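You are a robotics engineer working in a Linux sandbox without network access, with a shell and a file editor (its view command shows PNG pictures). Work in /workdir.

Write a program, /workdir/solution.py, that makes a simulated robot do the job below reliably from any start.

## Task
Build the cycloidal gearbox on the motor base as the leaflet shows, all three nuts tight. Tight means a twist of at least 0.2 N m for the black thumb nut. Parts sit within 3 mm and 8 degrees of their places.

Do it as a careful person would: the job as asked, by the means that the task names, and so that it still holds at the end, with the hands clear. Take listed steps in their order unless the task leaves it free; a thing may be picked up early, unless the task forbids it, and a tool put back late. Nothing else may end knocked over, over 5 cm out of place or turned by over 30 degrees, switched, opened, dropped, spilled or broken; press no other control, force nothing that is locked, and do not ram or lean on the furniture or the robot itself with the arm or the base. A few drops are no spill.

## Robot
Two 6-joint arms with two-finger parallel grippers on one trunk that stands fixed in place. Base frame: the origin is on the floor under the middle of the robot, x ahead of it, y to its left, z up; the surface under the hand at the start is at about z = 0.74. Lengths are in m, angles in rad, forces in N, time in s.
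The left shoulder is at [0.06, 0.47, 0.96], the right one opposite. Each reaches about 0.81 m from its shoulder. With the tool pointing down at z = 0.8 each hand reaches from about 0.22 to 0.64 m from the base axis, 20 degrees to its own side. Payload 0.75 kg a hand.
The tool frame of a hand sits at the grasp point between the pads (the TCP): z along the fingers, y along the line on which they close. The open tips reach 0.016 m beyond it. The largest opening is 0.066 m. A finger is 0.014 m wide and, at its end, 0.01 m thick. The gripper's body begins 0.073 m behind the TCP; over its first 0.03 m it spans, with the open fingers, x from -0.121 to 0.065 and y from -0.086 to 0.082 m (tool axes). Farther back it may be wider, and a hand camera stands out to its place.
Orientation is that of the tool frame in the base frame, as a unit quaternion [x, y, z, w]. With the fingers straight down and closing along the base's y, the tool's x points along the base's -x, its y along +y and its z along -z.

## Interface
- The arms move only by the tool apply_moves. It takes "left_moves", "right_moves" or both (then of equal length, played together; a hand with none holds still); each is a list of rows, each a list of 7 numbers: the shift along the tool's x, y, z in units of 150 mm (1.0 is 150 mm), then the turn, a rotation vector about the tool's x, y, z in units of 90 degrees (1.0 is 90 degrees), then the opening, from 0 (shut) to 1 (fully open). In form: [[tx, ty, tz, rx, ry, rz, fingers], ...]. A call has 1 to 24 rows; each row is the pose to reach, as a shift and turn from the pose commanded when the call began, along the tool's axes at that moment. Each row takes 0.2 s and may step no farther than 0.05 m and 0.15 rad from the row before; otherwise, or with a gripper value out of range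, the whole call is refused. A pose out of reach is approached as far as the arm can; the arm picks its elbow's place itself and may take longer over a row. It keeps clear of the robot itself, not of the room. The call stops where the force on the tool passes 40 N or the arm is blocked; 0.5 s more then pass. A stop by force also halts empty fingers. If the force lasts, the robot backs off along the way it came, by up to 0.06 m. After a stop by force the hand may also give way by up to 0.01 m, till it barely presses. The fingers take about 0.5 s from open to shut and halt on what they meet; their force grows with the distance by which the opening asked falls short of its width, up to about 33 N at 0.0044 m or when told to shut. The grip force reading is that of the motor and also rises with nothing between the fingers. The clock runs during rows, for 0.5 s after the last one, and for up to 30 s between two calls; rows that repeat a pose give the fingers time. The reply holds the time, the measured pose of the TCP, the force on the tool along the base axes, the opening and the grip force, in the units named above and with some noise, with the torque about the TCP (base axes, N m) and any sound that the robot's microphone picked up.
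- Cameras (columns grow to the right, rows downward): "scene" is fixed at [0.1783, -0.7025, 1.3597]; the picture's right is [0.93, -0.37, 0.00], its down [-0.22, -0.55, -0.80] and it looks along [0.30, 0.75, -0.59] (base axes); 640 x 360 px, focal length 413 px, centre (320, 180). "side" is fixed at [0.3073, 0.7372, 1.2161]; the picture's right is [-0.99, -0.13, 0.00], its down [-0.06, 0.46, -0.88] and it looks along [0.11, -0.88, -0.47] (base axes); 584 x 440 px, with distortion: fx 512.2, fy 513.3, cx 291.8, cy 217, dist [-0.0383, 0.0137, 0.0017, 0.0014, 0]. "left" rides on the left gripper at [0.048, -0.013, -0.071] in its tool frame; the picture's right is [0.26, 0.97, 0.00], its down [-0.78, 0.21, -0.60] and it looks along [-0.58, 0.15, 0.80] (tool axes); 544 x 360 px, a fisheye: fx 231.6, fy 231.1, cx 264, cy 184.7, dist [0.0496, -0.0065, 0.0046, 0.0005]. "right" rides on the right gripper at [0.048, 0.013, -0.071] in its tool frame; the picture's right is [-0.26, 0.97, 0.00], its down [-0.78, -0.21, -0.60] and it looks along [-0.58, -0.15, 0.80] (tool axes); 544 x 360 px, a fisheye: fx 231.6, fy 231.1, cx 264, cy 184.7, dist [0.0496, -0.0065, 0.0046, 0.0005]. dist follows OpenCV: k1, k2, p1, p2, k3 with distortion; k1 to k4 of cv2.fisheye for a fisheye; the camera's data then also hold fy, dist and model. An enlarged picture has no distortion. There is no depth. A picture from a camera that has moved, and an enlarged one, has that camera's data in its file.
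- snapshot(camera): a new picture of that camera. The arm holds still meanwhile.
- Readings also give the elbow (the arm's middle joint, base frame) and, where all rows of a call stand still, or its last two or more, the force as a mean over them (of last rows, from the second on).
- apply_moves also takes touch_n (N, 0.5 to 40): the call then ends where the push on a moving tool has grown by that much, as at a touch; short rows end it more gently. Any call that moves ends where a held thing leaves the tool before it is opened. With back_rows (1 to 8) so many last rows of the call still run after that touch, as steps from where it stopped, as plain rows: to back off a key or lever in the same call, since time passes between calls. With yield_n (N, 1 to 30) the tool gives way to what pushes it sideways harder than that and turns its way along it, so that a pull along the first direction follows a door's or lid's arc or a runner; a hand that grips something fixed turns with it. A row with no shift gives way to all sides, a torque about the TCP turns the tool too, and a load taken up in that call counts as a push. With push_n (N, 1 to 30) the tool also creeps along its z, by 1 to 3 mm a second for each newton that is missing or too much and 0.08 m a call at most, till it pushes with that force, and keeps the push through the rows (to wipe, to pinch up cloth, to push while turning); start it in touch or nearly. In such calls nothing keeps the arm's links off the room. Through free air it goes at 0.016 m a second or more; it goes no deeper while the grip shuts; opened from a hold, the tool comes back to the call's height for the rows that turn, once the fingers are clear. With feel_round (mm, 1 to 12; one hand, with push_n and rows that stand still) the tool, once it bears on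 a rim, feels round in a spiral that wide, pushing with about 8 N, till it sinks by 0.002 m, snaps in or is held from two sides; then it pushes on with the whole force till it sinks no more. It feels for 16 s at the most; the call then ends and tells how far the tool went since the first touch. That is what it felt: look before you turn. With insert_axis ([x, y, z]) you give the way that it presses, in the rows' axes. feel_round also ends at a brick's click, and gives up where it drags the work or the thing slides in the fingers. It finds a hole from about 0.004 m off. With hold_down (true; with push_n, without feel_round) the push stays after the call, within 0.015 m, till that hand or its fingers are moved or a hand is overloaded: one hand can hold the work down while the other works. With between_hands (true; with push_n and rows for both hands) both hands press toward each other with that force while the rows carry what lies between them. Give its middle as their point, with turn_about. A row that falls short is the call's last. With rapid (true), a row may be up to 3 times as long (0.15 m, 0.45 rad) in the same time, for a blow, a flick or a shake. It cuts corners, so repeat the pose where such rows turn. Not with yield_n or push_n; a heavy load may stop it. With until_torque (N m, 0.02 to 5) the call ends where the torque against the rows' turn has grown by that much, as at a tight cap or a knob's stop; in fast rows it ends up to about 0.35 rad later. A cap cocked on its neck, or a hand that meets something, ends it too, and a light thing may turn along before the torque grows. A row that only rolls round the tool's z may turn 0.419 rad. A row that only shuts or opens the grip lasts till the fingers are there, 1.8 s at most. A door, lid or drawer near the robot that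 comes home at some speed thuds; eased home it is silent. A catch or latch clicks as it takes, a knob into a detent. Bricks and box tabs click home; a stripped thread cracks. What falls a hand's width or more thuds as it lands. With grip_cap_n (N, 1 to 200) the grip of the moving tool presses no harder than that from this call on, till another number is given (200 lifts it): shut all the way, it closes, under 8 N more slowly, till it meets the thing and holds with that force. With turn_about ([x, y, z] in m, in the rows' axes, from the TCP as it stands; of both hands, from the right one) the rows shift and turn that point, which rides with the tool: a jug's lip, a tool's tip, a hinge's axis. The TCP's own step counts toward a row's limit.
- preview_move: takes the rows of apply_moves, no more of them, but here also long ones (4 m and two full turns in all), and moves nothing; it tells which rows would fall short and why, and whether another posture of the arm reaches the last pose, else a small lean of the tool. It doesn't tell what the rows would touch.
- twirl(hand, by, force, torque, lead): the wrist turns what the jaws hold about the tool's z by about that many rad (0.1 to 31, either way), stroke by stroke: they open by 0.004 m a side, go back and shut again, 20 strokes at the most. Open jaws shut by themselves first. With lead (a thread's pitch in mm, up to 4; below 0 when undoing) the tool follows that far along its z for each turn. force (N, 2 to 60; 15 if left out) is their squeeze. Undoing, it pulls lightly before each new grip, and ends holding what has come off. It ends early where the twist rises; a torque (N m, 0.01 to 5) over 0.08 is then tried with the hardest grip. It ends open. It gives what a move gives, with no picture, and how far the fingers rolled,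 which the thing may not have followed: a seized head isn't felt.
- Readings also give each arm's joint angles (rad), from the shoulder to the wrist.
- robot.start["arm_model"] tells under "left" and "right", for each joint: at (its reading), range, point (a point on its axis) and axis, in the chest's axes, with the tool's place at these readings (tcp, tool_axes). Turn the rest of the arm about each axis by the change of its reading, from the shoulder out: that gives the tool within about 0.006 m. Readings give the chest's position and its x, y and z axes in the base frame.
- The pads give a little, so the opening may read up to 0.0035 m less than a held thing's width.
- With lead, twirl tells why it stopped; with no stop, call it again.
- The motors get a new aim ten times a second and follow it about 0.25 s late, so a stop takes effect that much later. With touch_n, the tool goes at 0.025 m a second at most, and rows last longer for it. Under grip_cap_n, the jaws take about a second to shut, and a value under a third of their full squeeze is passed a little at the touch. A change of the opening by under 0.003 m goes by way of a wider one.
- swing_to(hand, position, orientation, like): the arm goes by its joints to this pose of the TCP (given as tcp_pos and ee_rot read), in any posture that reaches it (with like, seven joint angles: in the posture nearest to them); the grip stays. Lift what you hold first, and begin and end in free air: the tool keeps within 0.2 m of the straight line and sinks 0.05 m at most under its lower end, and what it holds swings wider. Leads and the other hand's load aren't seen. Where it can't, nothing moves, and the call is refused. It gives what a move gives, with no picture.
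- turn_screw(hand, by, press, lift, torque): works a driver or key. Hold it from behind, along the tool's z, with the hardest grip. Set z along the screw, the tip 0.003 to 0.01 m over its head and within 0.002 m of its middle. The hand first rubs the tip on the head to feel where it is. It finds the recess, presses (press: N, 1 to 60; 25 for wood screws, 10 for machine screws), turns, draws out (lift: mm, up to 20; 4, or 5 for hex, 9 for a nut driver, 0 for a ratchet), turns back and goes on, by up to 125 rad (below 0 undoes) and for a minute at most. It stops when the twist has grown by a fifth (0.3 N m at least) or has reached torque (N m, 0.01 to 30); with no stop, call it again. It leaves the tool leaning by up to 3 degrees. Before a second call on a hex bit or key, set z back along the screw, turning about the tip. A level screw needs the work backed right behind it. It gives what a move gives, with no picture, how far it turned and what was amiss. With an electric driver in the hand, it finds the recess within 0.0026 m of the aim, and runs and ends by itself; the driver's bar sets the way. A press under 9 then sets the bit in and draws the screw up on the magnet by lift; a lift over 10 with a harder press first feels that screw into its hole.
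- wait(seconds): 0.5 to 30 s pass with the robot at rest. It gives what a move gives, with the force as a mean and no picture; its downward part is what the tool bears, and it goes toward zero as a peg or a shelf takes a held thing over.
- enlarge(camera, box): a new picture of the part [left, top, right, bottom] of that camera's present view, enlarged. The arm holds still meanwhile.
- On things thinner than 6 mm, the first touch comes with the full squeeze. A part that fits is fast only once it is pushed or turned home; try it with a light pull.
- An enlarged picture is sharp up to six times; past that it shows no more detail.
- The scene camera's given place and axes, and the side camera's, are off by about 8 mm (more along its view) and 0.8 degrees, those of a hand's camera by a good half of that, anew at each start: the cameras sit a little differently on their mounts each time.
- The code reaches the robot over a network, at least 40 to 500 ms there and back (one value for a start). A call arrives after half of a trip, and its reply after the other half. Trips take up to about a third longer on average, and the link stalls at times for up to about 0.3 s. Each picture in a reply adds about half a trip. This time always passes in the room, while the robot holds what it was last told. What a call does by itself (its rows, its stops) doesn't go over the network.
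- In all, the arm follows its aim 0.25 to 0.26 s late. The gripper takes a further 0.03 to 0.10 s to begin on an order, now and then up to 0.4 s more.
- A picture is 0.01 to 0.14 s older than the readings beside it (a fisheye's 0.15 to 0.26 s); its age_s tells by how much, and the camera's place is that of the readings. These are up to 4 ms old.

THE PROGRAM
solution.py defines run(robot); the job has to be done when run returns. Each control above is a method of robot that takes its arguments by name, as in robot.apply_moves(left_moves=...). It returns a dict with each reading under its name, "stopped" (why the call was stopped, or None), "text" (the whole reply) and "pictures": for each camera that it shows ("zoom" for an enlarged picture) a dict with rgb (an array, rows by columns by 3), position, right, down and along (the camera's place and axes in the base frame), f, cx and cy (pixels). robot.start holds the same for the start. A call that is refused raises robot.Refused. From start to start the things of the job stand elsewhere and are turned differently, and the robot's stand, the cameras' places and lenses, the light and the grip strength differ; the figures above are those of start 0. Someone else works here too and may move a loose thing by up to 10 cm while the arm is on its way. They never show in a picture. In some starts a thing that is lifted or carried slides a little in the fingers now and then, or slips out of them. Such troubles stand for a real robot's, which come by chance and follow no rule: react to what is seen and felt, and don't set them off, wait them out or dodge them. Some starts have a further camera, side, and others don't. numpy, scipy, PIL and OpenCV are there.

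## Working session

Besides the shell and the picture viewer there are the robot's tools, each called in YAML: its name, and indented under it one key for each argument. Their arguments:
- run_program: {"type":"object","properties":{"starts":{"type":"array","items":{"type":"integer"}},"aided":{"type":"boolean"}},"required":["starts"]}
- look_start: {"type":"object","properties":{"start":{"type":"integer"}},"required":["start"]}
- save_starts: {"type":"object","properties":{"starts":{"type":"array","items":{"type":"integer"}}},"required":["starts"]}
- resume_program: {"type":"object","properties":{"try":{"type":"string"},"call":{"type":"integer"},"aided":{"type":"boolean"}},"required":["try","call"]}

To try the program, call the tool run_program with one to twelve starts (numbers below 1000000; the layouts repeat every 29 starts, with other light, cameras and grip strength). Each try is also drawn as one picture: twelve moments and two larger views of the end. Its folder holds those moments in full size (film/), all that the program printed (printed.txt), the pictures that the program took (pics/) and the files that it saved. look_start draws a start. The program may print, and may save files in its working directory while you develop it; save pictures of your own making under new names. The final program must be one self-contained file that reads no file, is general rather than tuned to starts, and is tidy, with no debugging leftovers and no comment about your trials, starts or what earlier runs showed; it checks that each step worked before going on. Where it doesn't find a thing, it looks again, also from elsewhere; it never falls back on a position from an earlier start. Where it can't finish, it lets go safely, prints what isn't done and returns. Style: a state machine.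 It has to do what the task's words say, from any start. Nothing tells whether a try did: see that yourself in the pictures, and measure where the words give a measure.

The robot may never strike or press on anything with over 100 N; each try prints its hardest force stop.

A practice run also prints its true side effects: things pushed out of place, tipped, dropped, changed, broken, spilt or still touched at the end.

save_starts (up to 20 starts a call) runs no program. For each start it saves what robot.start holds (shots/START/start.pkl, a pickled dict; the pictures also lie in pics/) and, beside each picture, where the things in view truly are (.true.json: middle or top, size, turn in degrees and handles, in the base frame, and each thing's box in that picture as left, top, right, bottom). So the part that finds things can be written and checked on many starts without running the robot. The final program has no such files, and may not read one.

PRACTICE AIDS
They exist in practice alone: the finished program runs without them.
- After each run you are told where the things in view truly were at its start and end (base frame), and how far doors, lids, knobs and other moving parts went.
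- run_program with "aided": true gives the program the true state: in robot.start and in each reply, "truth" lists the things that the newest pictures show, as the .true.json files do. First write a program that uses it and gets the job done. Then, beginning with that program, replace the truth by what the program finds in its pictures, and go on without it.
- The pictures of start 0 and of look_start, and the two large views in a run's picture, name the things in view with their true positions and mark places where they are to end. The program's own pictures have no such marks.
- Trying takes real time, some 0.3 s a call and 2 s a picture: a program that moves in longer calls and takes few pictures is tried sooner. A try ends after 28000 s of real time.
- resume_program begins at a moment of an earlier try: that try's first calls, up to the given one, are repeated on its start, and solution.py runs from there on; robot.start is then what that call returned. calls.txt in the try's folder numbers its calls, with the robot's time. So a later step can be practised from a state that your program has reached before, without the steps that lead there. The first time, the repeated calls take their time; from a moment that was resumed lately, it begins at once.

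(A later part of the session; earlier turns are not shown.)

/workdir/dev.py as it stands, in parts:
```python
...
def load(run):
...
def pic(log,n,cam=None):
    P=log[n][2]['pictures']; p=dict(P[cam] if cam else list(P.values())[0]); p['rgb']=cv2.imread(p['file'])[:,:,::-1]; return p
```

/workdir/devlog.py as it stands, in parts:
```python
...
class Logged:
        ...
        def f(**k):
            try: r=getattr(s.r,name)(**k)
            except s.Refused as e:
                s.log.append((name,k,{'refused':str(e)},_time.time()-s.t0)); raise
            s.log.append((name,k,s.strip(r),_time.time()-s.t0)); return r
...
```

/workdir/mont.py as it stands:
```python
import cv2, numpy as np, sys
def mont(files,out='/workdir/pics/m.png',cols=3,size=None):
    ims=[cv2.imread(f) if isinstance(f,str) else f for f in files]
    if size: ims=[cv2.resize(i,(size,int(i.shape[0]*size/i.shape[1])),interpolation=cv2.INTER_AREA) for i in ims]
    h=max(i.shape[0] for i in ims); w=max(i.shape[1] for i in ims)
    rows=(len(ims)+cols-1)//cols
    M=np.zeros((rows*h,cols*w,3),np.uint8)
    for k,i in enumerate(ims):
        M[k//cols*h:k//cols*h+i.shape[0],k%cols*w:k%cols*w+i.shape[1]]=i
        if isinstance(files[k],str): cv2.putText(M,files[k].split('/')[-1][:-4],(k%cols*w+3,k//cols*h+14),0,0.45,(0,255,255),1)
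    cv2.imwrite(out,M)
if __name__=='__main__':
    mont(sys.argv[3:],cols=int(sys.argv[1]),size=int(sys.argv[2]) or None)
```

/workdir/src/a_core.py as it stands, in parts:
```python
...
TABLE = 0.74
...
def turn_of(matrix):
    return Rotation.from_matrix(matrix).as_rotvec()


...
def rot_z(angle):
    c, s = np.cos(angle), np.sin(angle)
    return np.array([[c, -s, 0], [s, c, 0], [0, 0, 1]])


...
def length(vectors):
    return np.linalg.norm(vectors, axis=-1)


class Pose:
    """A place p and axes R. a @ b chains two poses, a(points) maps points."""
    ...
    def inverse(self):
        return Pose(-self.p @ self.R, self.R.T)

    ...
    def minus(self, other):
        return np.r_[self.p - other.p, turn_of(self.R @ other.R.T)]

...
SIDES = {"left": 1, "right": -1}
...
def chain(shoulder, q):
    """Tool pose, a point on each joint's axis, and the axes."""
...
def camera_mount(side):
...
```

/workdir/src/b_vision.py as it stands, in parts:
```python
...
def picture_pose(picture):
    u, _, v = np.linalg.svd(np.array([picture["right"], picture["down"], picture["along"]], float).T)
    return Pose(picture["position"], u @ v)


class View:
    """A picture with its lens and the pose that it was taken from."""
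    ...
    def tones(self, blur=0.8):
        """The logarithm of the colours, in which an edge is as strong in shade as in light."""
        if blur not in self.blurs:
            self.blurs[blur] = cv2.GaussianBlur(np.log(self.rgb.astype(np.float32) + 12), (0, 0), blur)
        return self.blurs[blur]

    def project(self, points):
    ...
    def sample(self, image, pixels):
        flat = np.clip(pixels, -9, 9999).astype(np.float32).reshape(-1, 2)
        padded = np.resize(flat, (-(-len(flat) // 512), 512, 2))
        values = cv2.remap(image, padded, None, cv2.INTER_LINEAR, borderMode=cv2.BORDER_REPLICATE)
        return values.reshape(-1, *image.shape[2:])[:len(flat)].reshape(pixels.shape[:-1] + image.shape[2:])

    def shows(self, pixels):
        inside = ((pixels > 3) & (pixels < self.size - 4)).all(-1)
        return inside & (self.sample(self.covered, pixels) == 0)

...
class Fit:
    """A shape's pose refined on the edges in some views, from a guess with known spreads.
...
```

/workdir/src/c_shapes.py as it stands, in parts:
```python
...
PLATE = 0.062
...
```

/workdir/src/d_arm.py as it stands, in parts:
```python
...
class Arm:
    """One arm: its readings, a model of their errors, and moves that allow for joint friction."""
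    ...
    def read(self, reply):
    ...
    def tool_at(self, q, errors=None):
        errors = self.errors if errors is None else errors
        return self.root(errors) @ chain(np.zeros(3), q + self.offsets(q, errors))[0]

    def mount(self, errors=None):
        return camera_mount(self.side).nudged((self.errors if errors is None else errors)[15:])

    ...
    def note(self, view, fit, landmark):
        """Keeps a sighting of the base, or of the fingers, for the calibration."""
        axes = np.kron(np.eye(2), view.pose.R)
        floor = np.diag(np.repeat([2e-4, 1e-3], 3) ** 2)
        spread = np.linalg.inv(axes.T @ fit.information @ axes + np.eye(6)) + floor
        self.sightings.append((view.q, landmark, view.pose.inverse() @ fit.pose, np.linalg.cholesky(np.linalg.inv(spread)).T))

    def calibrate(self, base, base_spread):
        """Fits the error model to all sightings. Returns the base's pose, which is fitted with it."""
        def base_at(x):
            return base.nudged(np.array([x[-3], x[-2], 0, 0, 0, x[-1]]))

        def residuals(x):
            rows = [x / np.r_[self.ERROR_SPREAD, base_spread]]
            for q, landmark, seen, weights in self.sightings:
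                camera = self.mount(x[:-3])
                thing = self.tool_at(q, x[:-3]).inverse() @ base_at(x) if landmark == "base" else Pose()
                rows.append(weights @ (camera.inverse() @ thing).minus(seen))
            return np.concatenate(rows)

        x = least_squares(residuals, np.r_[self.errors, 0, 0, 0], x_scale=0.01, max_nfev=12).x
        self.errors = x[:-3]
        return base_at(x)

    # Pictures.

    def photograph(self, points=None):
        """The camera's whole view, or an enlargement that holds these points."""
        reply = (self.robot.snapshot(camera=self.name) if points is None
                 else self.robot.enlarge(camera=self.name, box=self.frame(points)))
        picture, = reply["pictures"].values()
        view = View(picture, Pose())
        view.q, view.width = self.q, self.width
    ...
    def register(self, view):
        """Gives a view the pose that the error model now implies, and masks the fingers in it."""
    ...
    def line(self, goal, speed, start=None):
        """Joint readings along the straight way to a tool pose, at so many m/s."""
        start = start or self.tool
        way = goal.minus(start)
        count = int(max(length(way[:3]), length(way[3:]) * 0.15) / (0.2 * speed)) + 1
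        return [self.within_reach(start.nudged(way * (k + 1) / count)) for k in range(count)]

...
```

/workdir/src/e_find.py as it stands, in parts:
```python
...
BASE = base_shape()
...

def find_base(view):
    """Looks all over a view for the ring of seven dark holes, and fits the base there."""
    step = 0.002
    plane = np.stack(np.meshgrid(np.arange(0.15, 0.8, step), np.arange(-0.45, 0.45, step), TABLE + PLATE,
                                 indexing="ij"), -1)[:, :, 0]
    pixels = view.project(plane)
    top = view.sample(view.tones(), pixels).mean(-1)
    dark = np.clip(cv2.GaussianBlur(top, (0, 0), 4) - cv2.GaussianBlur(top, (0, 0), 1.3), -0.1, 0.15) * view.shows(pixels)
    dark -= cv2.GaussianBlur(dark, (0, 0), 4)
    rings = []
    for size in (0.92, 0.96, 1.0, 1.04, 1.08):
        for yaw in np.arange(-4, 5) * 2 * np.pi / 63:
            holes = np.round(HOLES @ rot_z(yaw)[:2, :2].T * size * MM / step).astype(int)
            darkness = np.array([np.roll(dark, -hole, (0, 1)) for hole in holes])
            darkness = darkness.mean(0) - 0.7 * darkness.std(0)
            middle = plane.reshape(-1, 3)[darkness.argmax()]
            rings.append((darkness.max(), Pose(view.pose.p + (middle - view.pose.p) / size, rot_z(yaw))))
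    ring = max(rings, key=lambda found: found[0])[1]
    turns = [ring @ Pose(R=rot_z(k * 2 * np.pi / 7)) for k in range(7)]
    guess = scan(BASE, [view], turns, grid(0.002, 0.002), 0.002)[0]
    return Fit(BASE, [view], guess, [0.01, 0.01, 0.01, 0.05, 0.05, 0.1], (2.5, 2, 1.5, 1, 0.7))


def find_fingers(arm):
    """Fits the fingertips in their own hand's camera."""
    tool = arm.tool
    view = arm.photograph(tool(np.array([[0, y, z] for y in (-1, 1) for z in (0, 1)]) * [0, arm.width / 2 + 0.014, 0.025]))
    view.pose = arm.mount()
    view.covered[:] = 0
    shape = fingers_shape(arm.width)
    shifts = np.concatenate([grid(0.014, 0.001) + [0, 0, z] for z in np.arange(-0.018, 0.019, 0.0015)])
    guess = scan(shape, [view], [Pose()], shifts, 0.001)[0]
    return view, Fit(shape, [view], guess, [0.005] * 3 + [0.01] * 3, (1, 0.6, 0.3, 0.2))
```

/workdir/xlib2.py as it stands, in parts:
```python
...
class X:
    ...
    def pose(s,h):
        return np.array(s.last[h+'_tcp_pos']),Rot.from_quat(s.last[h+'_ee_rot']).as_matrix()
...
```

View /tmp/a.png

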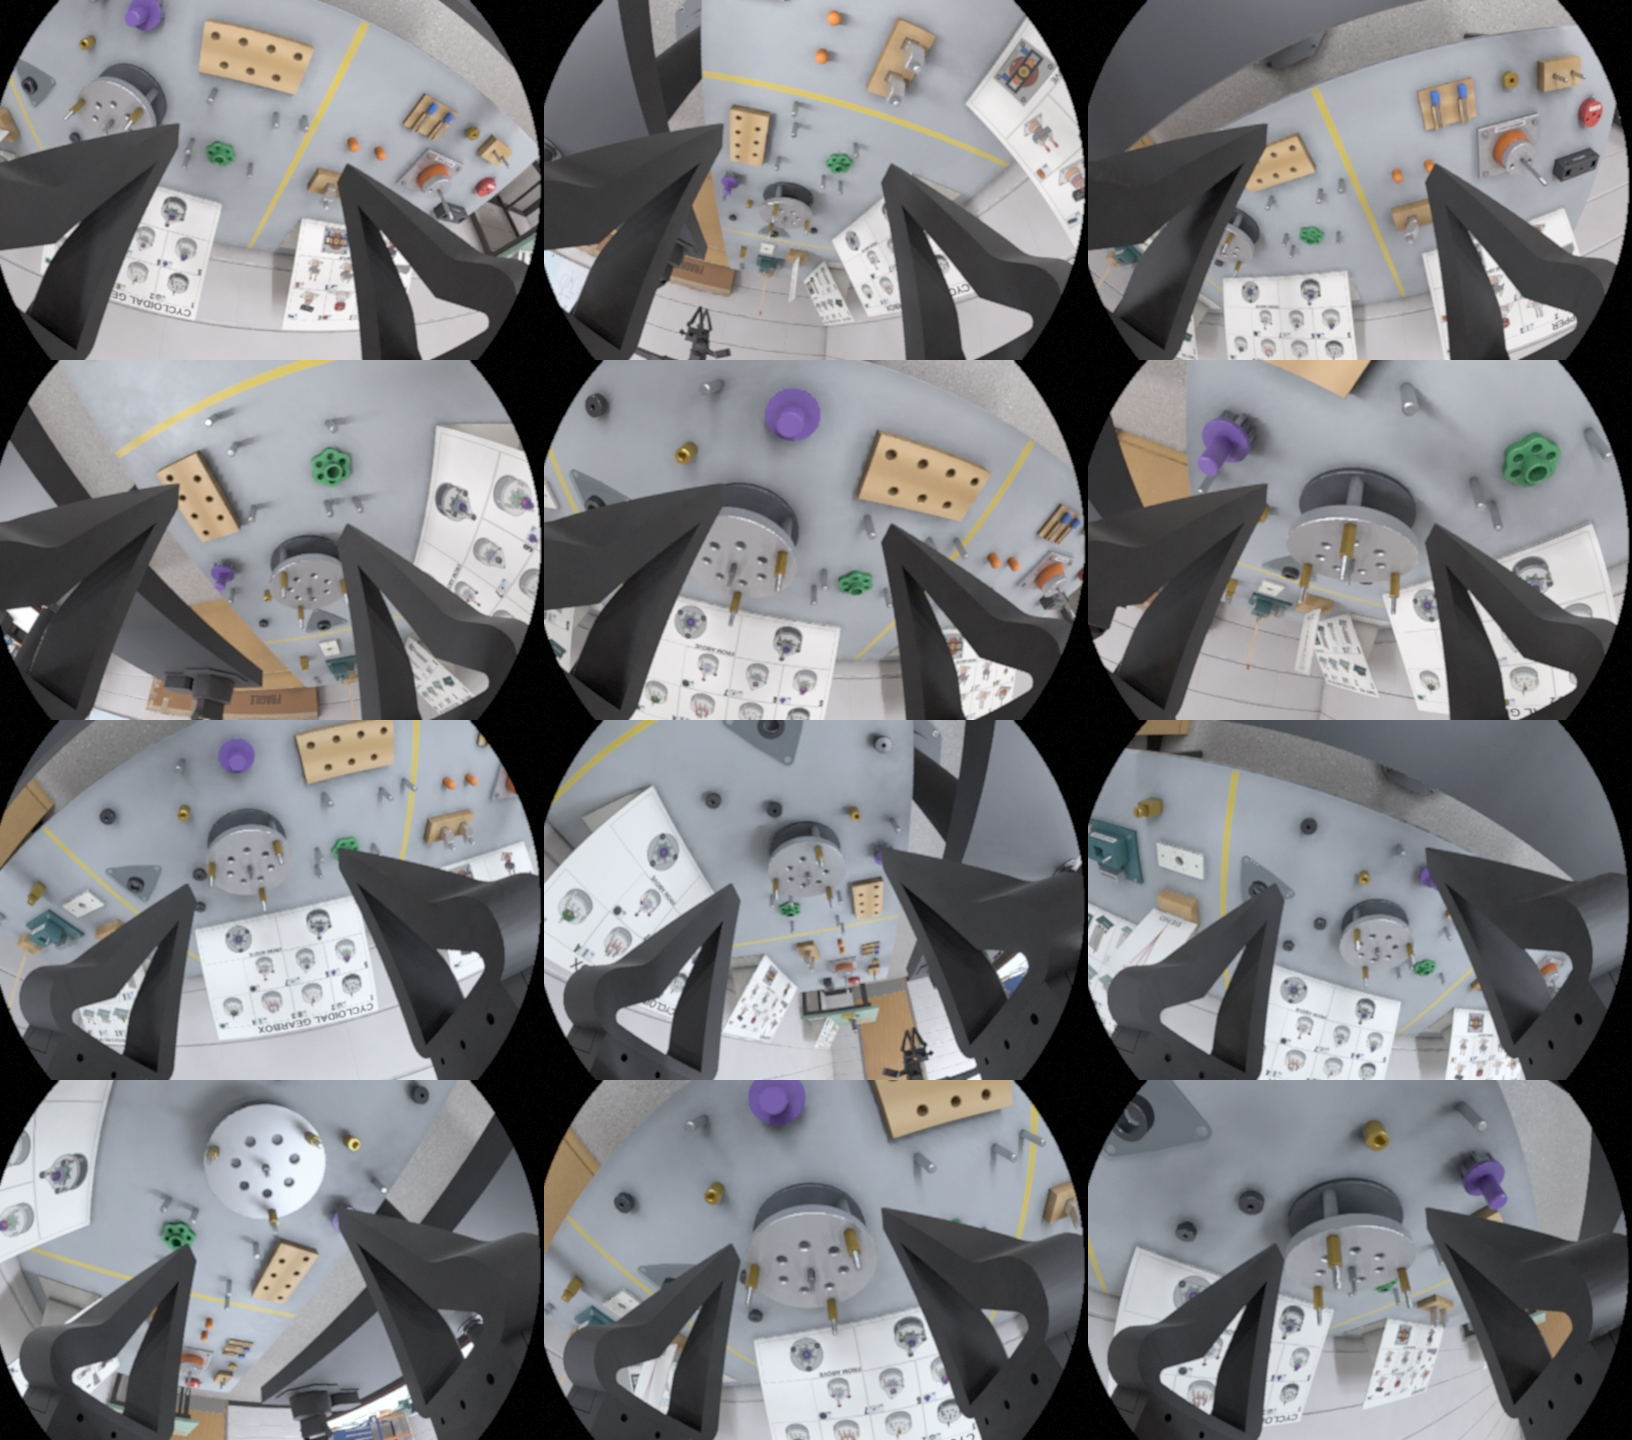

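```bash
cd /workdir && python3 - <<'E'
import re
s=open('src/d_arm.py').read()
a=s.index('    def calibrate(self, base, base_spread):'); b=s.index('    # Pictures.')
s=s[:a]+'''    def misfits(self, errors, base):
        """How far each sighting is from what these errors imply, in its own spreads."""
        camera = self.mount(errors).inverse()
        rows = [errors / self.ERROR_SPREAD]
        for q, landmark, seen, weights in self.sightings:
            thing = self.tool_at(q, errors).inverse() @ base if landmark == "base" else Pose()
            rows.append(weights @ (camera @ thing).minus(seen))
        return np.concatenate(rows)

'''+s[b:]
s+='''

def calibrate(arms, base):
    """Fits the arms' error models and the base's pose to all sightings. Returns that pose."""
    def base_at(x):
        return Pose([x[0], x[1], TABLE + PLATE], rot_z(x[2]))

    def misfits(x):
        return np.concatenate([arm.misfits(errors, base_at(x)) for arm, errors in zip(arms, np.split(x[3:], len(arms)))])

    x = np.concatenate([base.p[:2], [base.yaw]] + [arm.errors for arm in arms])
    x = least_squares(misfits, x, x_scale=0.01, max_nfev=15, loss="soft_l1", f_scale=2.5).x
    for arm, errors in zip(arms, np.split(x[3:], len(arms))):
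        arm.errors = errors
    return base_at(x)
'''
open('src/d_arm.py','w').write(s)
s=open('src/e_find.py').read()
a=s.index('    ring = max(rings'); b=s.index('def find_fingers')
s=s[:a]+'''    return max(rings, key=lambda found: found[0])[1]


def fit_base(view, ring):
    """The ring of holes is the same after a seventh of a turn: the posts tell which turn is right."""
    fits = [Fit(BASE, [view], ring @ Pose(R=rot_z(k * 2 * np.pi / 7)), [0.01] * 3 + [0.06] * 3, (2.5, 2, 1.5, 1, 0.7, 0.4))
            for k in range(7)]
    return max(fits, key=lambda fit: fit.score)


'''+s[b:]
s=s.replace('def find_base(view):\n    """Looks all over a view for the ring of seven dark holes, and fits the base there."""','def find_ring(view):\n    """Looks all over a view for the base\'s ring of seven dark holes."""')
open('src/e_find.py','w').write(s)
E
cat > h2.py <<'E'
from dev import *
class R:
    def __init__(s,log):
        s.start=dict(log[0][2]); s.start['pictures']={c:pic(log,0,c) for c in s.start['pictures']}
def mkview(a,log,n,q,width=0.066):
    p=pic(log,n); v=View(p,Pose()); v.q=q; v.width=width
    v.turn=turn_of((chain(a.shoulder,q)[0]@camera_mount(a.side)).R.T@picture_pose(p).R); return a.register(v)
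def cal(run,verbose=True):
    log,notes=load(run); r=R(log); arms={h:Arm(r,h) for h in SIDES}
    for n in notes:
        if n['tag']=='cal':
            arms[n['h']].sightings=[(q,l,Pose(p,Rm),w) for q,l,p,Rm,w in n['sight'] if l=='fingers']
    base=calibrate(list(arms.values()),Pose([.45,0,.8]));base=None
    for h in ('right','left'):
      a=arms[h]
      for n in notes:
        if n['tag']=='base' and n['h']==h:
            v=mkview(a,log,n['n'],n['q']); t=time.time()
            w=[m for m in notes if m['tag']=='wide' and m['n']<n['n']][-1]
            ring=find_ring(mkview(a,log,w['n'],w['q'])); f=fit_base(v,ring); f=Fit(BASE,[v],f.pose,[.005]*3+[.03]*3,(.7,.4,.25))
            e=f.pose.minus(base or f.pose)*1e3
            if f.score>.55: a.note(v,f,'base'); base=calibrate(list(arms.values()),base or f.pose)
            if verbose: print(h,'%.2f'%f.score,e.round(1),base.p,'%.1f'%np.degrees(base.yaw),'%.1fs'%(time.time()-t))
    if verbose:
      for a in arms.values(): print((a.errors*1e3).round(0),'rms %.2f'%np.sqrt((a.misfits(a.errors,base)[21:]**2).mean()))
    return log,notes,arms,base
if __name__=='__main__':
  out={}
  for s in (0,1,2,5,13,15):
    print(s); log,notes,arms,base=cal(f'runs/008_start{s}'); out[s]=({h:a.errors for h,a in arms.items()},base.p,base.R)
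  pickle.dump(out,open('cal8.pkl','wb'))
E
python3 h2.py
```

```text
0
right 0.76 [0. 0. 0. 0. 0. 0.] [ 0.3993 -0.0047  0.802 ] 3.6 2.6s
left 0.77 [ 17.7 -26.7  14.6 -44.3 -50.4  -4.2] [ 0.4025 -0.0081  0.802 ] 3.6 2.6s
left 0.82 [  3.9 -11.7  -7.1  24.1  -4.   19.1] [ 0.4002 -0.0144  0.802 ] 3.5 3.3s
[ -1.  10.   3.  -2.  10.   4.   6.   4. -19.  12.  17.  -2.   7.   3.   0.   1.  -9. -11.   1.  10.  11.] rms 8.01
[ 2. -4. -1.  3.  8. -3. -0.  1. 16. -1.  0. -0.  1.  2. -0. -4. -7.  3. -6. 13.  1.] rms 0.18
1
[0. 0. 0. 0. 0. 0. 0. 0. 0. 0. 0. 0. 0. 0. 0. 0. 0. 0. 0. 0. 0.] rms nan
[0. 0. 0. 0. 0. 0. 0. 0. 0. 0. 0. 0. 0. 0. 0. 0. 0. 0. 0. 0. 0.] rms nan/workdir/h2.py:25: RuntimeWarning: Mean of empty slice.
  for a in arms.values(): print((a.errors*1e3).round(0),'rms %.2f'%np.sqrt((a.misfits(a.errors,base)[21:]**2).mean()))
numpy/_core/_methods.py:144: RuntimeWarning: invalid value encountered in scalar divide
  ret = ret.dtype.type(ret / rcount)
Traceback (most recent call last):
  File "/workdir/h2.py", line 30, in <module>
    print(s); log,notes,arms,base=cal(f'runs/008_start{s}'); out[s]=({h:a.errors for h,a in arms.items()},base.p,base.R)
                                                                                                          ^^^^^^
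AttributeError: 'NoneType' object has no attribute 'p'
```

```bash
cd /workdir && sed -i 's/x = least_squares(misfits, x, x_scale=0.01, max_nfev=15, loss="soft_l1", f_scale=2.5).x/x = least_squares(misfits, x, x_scale=0.01, max_nfev=15).x/' src/d_arm.py && sed -i 's/for s in (0,1,2,5,13,15)/for s in (0,2,5,13,15)/' h2.py && python3 h2.py; cat runs/008_start1/printed.txt
```

```text
0
right 0.76 [0. 0. 0. 0. 0. 0.] [ 0.3899 -0.0009  0.802 ] 3.3 2.3s
left 0.77 [ 27.1 -30.5  14.6 -44.4 -50.3   1.9] [ 0.3981 -0.0121  0.802 ] 2.9 2.6s
left 0.82 [ -1.2 -12.6   3.8   2.7  18.6  -0.9] [ 0.403  -0.0185  0.802 ] 0.8 2.8s
[ -0.   1.  -2.  -0.   3.  18.   2.  -8. -26.  44.  80.   0.  -0.   0.  -0.   2.  -3. -10.   1.   8.   5.] rms 0.24
[  0.  -1.  -0.   0.   0. -26.  -3.   5.  37.   2.  21.  -0.   0.   0.   0.  -0.  -4.   1.  -1.   1.   1.] rms 0.03
2
right 0.82 [0. 0. 0. 0. 0. 0.] [0.4651 0.035  0.802 ] -1.9 2.4s
right 0.79 [-4.3 -2.4  0.8  4.9 -5.7  4.4] [0.451 0.035 0.802] -0.1 2.2s
right 0.79 [-3.6  2.  -2.2  2.6 -0.7 -0.2] [0.4439 0.0344 0.802 ] 0.6 2.8s
right 0.83 [ 0.6  0.3  0.7 -2.8  5.5  2.1] [0.4448 0.0349 0.802 ] 0.6 3.0s
right 0.83 [-0.2 -0.9  0.3 -2.7  0.2 -0.5] [0.4449 0.035  0.802 ] 0.6 2.3s
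left 0.81 [  2.2  -4.4  -3.8   8.   27.2 -36.8] [0.4553 0.0275 0.802 ] -0.5 3.1s
left 0.81 [ 1.1 -0.6  2.2 -5.6 -4.2 -1.7] [0.4549 0.0283 0.802 ] -0.5 3.1s
left 0.75 [-0.4 -2.3  1.2 -1.1  0.2 -0.2] [0.4531 0.0291 0.802 ] -0.3 2.6s
left 0.81 [-0.3  0.3  1.2  2.4  0.6 -0.4] [0.4532 0.0291 0.802 ] -0.3 2.7s
left 0.83 [ 0.7 -0.6  0.4 -3.   0.1 -2.1] [0.4535 0.0288 0.802 ] -0.3 3.4s
left 0.80 [-0.2  0.7  0.2  2.2  1.   2.7] [0.4535 0.0288 0.802 ] -0.3 3.1s
[ -0.  -0.  -1.  -4.  -5. -14.   2.  14.  28. -17. -45.   0.  -1.  -3.  -6.   3.  -2.  -7.   4.   4.  -2.] rms 1.01
[  0.   0.  -2.   2.   1. -16.  -9.   4.  34.  14. -35.   0.   1.  -1.   1.   5.  -2.  -3. -10.  -3.   2.] rms 0.95
5
right 0.80 [0. 0. 0. 0. 0. 0.] [ 0.4431 -0.0621  0.802 ] 0.4 1.7s
right 0.79 [ 5.3  5.   4.6  9.2 -3.6 -2.8] [ 0.4446 -0.0608  0.802 ] 1.1 1.7s
right 0.40 [  -0.9   -0.1   -4.4   54.4 -121.1    0.5] [ 0.4446 -0.0608  0.802 ] 1.1 1.5s
right 0.77 [-0.7  0.1 -0.   0.2  1.2 -0.2] [ 0.4441 -0.061   0.802 ] 1.1 2.3s
right 0.80 [ 0.9  0.7 -0.   3.   0.6  0.5] [ 0.4444 -0.0611  0.802 ] 1.1 2.4s
right 0.78 [ 0.1 -1.5  0.7 -3.7 -2.2 -3.5] [ 0.4446 -0.0613  0.802 ] 1.0 1.9s
left 0.83 [ 15.2   0.9 -17.6  66.3 -72.6 -62.5] [ 0.4528 -0.07    0.802 ] -0.2 2.3s
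left 0.84 [ 3.3 -0.1 -2.1 11.   7.6 -2.2] [ 0.4521 -0.0722  0.802 ] -0.1 2.7s
left 0.83 [ 0.8 -2.3  0.7  0.5  0.2 -0.2] [ 0.4514 -0.0716  0.802 ] -0.0 3.2s
[  0.   4.  -1.  -1.   2.  28.  -1.   2. -91.  15. -35.  -0.  -0.   3.   1.  -4.  -1.   6.  10.  -8.  -4.] rms 0.48
[ -0.  -4.  -2.   5.   2. -17.   1.   2.  49.  25.  -8.  -0.  -2.   2.   4.  -6.  -4.   5.  -1.   6.  -9.] rms 0.91
13
right 0.82 [0. 0. 0. 0. 0. 0.] [ 0.4636 -0.1068  0.802 ] 3.0 2.3s
right 0.77 [ -1.3  -2.    8.6  23.8 -27.3  -7.4] [ 0.4635 -0.1194  0.802 ] 0.1 2.4s
right 0.79 [ 0.2  0.6  0.2 -1.7 -0.3  0.5] [ 0.4631 -0.1196  0.802 ] 0.0 2.3s
right 0.78 [ 0.3  1.   1.3 -3.4 -2.5 -1.4] [ 0.4634 -0.1188  0.802 ] 0.1 2.1s
right 0.81 [ 0.1  0.1 -0.4  2.4  1.9  1.5] [ 0.4635 -0.1188  0.802 ] 0.1 1.8s
right 0.80 [-0.2 -0.2 -0.3 -2.4 -1.6 -1.3] [ 0.4635 -0.1188  0.802 ] 0.1 2.2s
left 0.76 [  1.5  -5.3  10.1   8.  -51.6 -13.6] [ 0.4596 -0.1157  0.802 ] 0.6 2.1s
left 0.79 [-1.6 -4.   3.  -6.4  5.4 -0.5] [ 0.461  -0.1176  0.802 ] 0.4 2.1s
left 0.81 [ 1.3 -0.3 -0.3  1.5  0.4 -1. ] [ 0.4607 -0.1181  0.802 ] 0.5 2.8s
left 0.81 [ 0.5 -0.9  0.7 -1.8 -1.4  0.7] [ 0.4607 -0.1181  0.802 ] 0.5 3.7s
[  0.   2.   1.   1.   1.  24.   9.  -3. -46.   8.  10.  -0.  -1.   1.   8.  -4.   2.  10.   3.   6.   2.] rms 0.41
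[ -0.  -2.  -2.   2.   3.   7.   2.  -2.   4. -38.  71.  -0.  -1.  -2.  -5.   1.   0.   1.  -3.   7.  -2.] rms 0.79
15
right 0.81 [0. 0. 0. 0. 0. 0.] [0.5093 0.0824 0.802 ] -0.8 2.0s
right 0.77 [-0.4  0.1  6.2  8.6 -9.4  1. ] [0.498  0.0848 0.802 ] 0.4 1.8s
right 0.83 [ 0.5 -1.6 -0.4 -1.7 -1.4 -1.3] [0.4983 0.0832 0.802 ] 0.2 1.7s
right 0.82 [-0.6 -0.4  0.8 -1.   0.8  0.1] [0.4981 0.0833 0.802 ] 0.2 1.8s
left 0.81 [ 11.7 -11.2   9.2 -18.6 -30.8   4.3] [0.5007 0.0804 0.802 ] -0.1 2.2s
left 0.82 [-0.7 -2.6  2.8 -6.3  0.5 -0.3] [0.5009 0.0797 0.802 ] -0.1 2.2s
left 0.80 [-0.3 -0.7 -0.4  0.7  2.   1.8] [0.5001 0.0801 0.802 ] 0.0 2.2s
left 0.78 [-0.3 -0.2  0.9  1.6 -2.2  1.4] [0.5001 0.0801 0.802 ] 0.0 2.4s
left 0.83 [-0.  -0.  -0.  -2.3  1.6 -1. ] [0.5002 0.0801 0.802 ] 0.0 1.9s
left 0.81 [-0.5  0.2  0.3  2.6  0.6  1.8] [0.5001 0.08   0.802 ] 0.0 2.0s
[  0.   2.  -1.  -2.   1.   4.  -3.  10. -17.  19.  21.   0.  -1.   1.  -4.  -2.   4.   2.   4.   2. -10.] rms 0.67
[ -0.  -2.  -1.   3.  -3.  -4.   1.  11.  17.  13. -17.   0.  -1.   3.  -1.   0.  -1.  -0.   2.   5.   3.] rms 0.75
fingers [ 0.4038  0.9306 -3.3232  9.1961  2.4072 -4.095 ] 0.91
left 0 no base 0.28
left 1 no base 0.34
left 2 no base 0.37
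left 3 no base 0.27
Traceback (most recent call last):
  File "solution.py", line 764, in run
    try: main(r)
         ~~~~^^^
  File "solution.py", line 775, in main
    h=a.heading(base.p)+(0.9 if k==4 else -0.3)*a.side; R=leaning(h,0.15 if k==4 else 0.45); m=a.mount()
                ^^^^^^
AttributeError: 'NoneType' object has no attribute 'p'

calls 20 real 48 s
```

```bash
cd /workdir && cat > h3.py <<'E'
from h2 import *
C=pickle.load(open('cal8.pkl','rb'))
def views(s,tags=('wide',)):
    log,notes=load(f'runs/008_start{s}'); r=R(log); arms={h:Arm(r,h) for h in SIDES}
    for h,a in arms.items(): a.errors=C[s][0][h]
    return [mkview(arms[n['h']],log,n['n'],n['q']) for n in notes if n['tag'] in tags],Pose(C[s][1],C[s][2]),log
if __name__=='__main__':
  ims=[]
  for s in (13,2):
    V,base,log=views(s)
    st=0.0015
    X,Y=np.meshgrid(np.arange(0.42,-0.3,-st),np.arange(0.55,-0.55,-st),indexing='ij'); P=np.stack([X+base.p[0],Y+base.p[1],0*X+TABLE],-1)
    S=[]
    for v in V:
        u=v.project(P); c=v.sample(v.rgb.astype(np.float32),u); ok=v.shows(u)&(length(u-v.centre)<265); c[~ok]=np.nan; S.append(c)
    im=np.nan_to_num(np.nanmedian(S,0)); im=(255*(im[:,:,::-1]/255)**.7).astype(np.uint8).copy()
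    for x in np.arange(-.3,.42,.1): cv2.line(im,(0,int((0.42-x)/st)),(20,int((0.42-x)/st)),(0,0,255)); cv2.putText(im,'%.1f'%x,(22,int((0.42-x)/st)),0,.4,(0,0,255))
    for y in np.arange(-.5,.55,.1): cv2.line(im,(int((0.55-y)/st),0),(int((0.55-y)/st),20),(0,0,255)); cv2.putText(im,'%.1f'%y,(int((0.55-y)/st),32),0,.4,(0,0,255))
    ims.append(im)
  cv2.imwrite('/tmp/a.png',np.hstack(ims))
E
python3 h3.py 2>/dev/null
```

```text
(no output)
```

View /tmp/a.png

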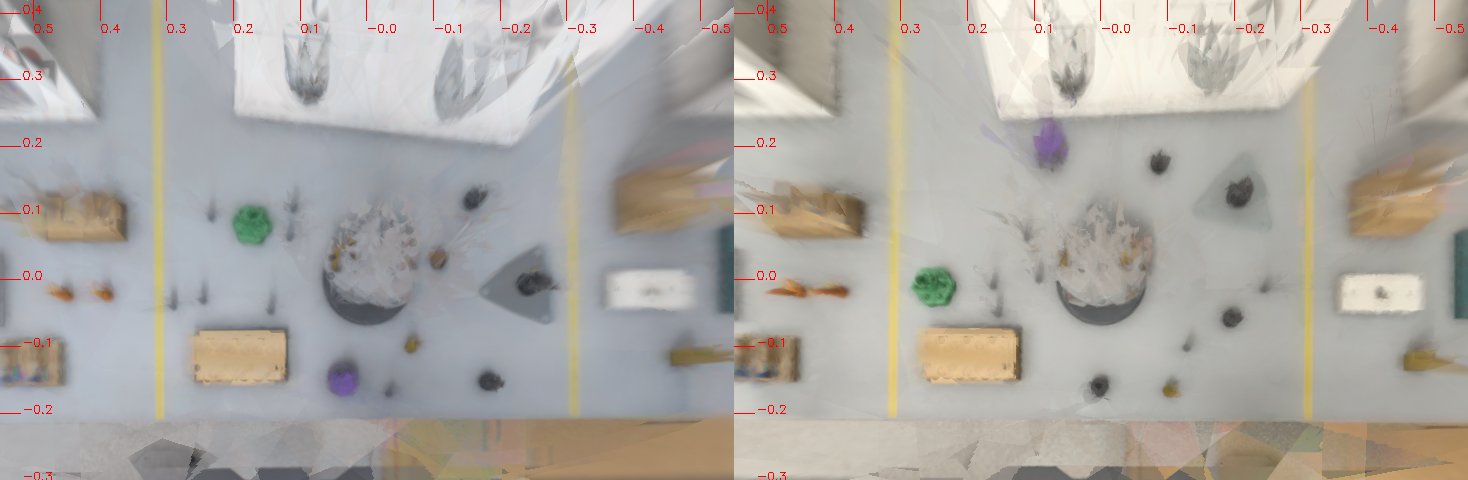

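```bash
cd /workdir && cat > h4.py <<'E'
from h3 import *
V,base,log=views(2)
for th in range(10,60,5):
  best=[]
  for yaw in (-0.1,-0.05,0,0.05):
    U,Y=np.meshgrid(np.arange(0.02,0.15,.003),np.arange(-0.2,0.1,.003)); t=np.radians(th)
    P=np.stack([U*np.sin(t),Y,U*np.cos(t)],-1)@rot_z(yaw).T+[base.p[0]+0.245,base.p[1],TABLE]
    S=[]
    for v in V:
        u=v.project(P); c=v.sample(v.tones(1.5),u).mean(-1); ok=v.shows(u)&(length(u-v.centre)<265); c[~ok]=np.nan; S.append(c-np.nanmedian(c))
    best.append(np.nanmean(np.abs(S-np.nanmedian(S,0))))
  print(th,np.round(best,3))
E
python3 h4.py 2>/dev/null; ls runs/007_start0/pics | head -70 | tr '\n' ' '; ls pics
```

```text
10 [0.103 0.099 0.094 0.088]
15 [0.092 0.086 0.081 0.074]
20 [0.078 0.072 0.066 0.059]
25 [0.065 0.057 0.049 0.041]
30 [0.058 0.047 0.036 0.031]
35 [0.056 0.047 0.041 0.045]
40 [0.059 0.054 0.055 0.063]
45 [0.066 0.066 0.071 0.077]
50 [0.076 0.078 0.084 0.09 ]
55 [0.086 0.091 0.096 0.1  ]
000_left.json 000_left.png 000_right.json 000_right.png 000_scene.json 000_scene.png 000_side.json 000_side.png 005_zoom.json 005_zoom.png 008_zoom.json 008_zoom.png 012_zoom.json 012_zoom.png 016_zoom.json 016_zoom.png 021_zoom.json 021_zoom.png 025_zoom.json 025_zoom.png 028_zoom.json 028_zoom.png 032_zoom.json 032_zoom.png 037_zoom.json 037_zoom.png 042_zoom.json 042_zoom.png 045_zoom.json 045_zoom.png 049_zoom.json 049_zoom.png 053_zoom.json 053_zoom.png 057_zoom.json 057_zoom.png 061_zoom.json 061_zoom.png 067_zoom.json 067_zoom.png 071_zoom.json 071_zoom.png 076_zoom.json 076_zoom.png 080_zoom.json 080_zoom.png 084_zoom.json 084_zoom.png 088_zoom.json 088_zoom.png 092_zoom.json 092_zoom.png 097_zoom.json 097_zoom.png 102_zoom.json 102_zoom.png 105_zoom.json 105_zoom.png 109_zoom.json 109_zoom.png 113_zoom.json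 113_zoom.png 117_right.json 117_right.png 118_zoom.json 118_zoom.png 121_right.json 121_right.png 122_zoom.json 122_zoom.png a.png
b.png
c.png
m.png
m0.png
m1.png
```

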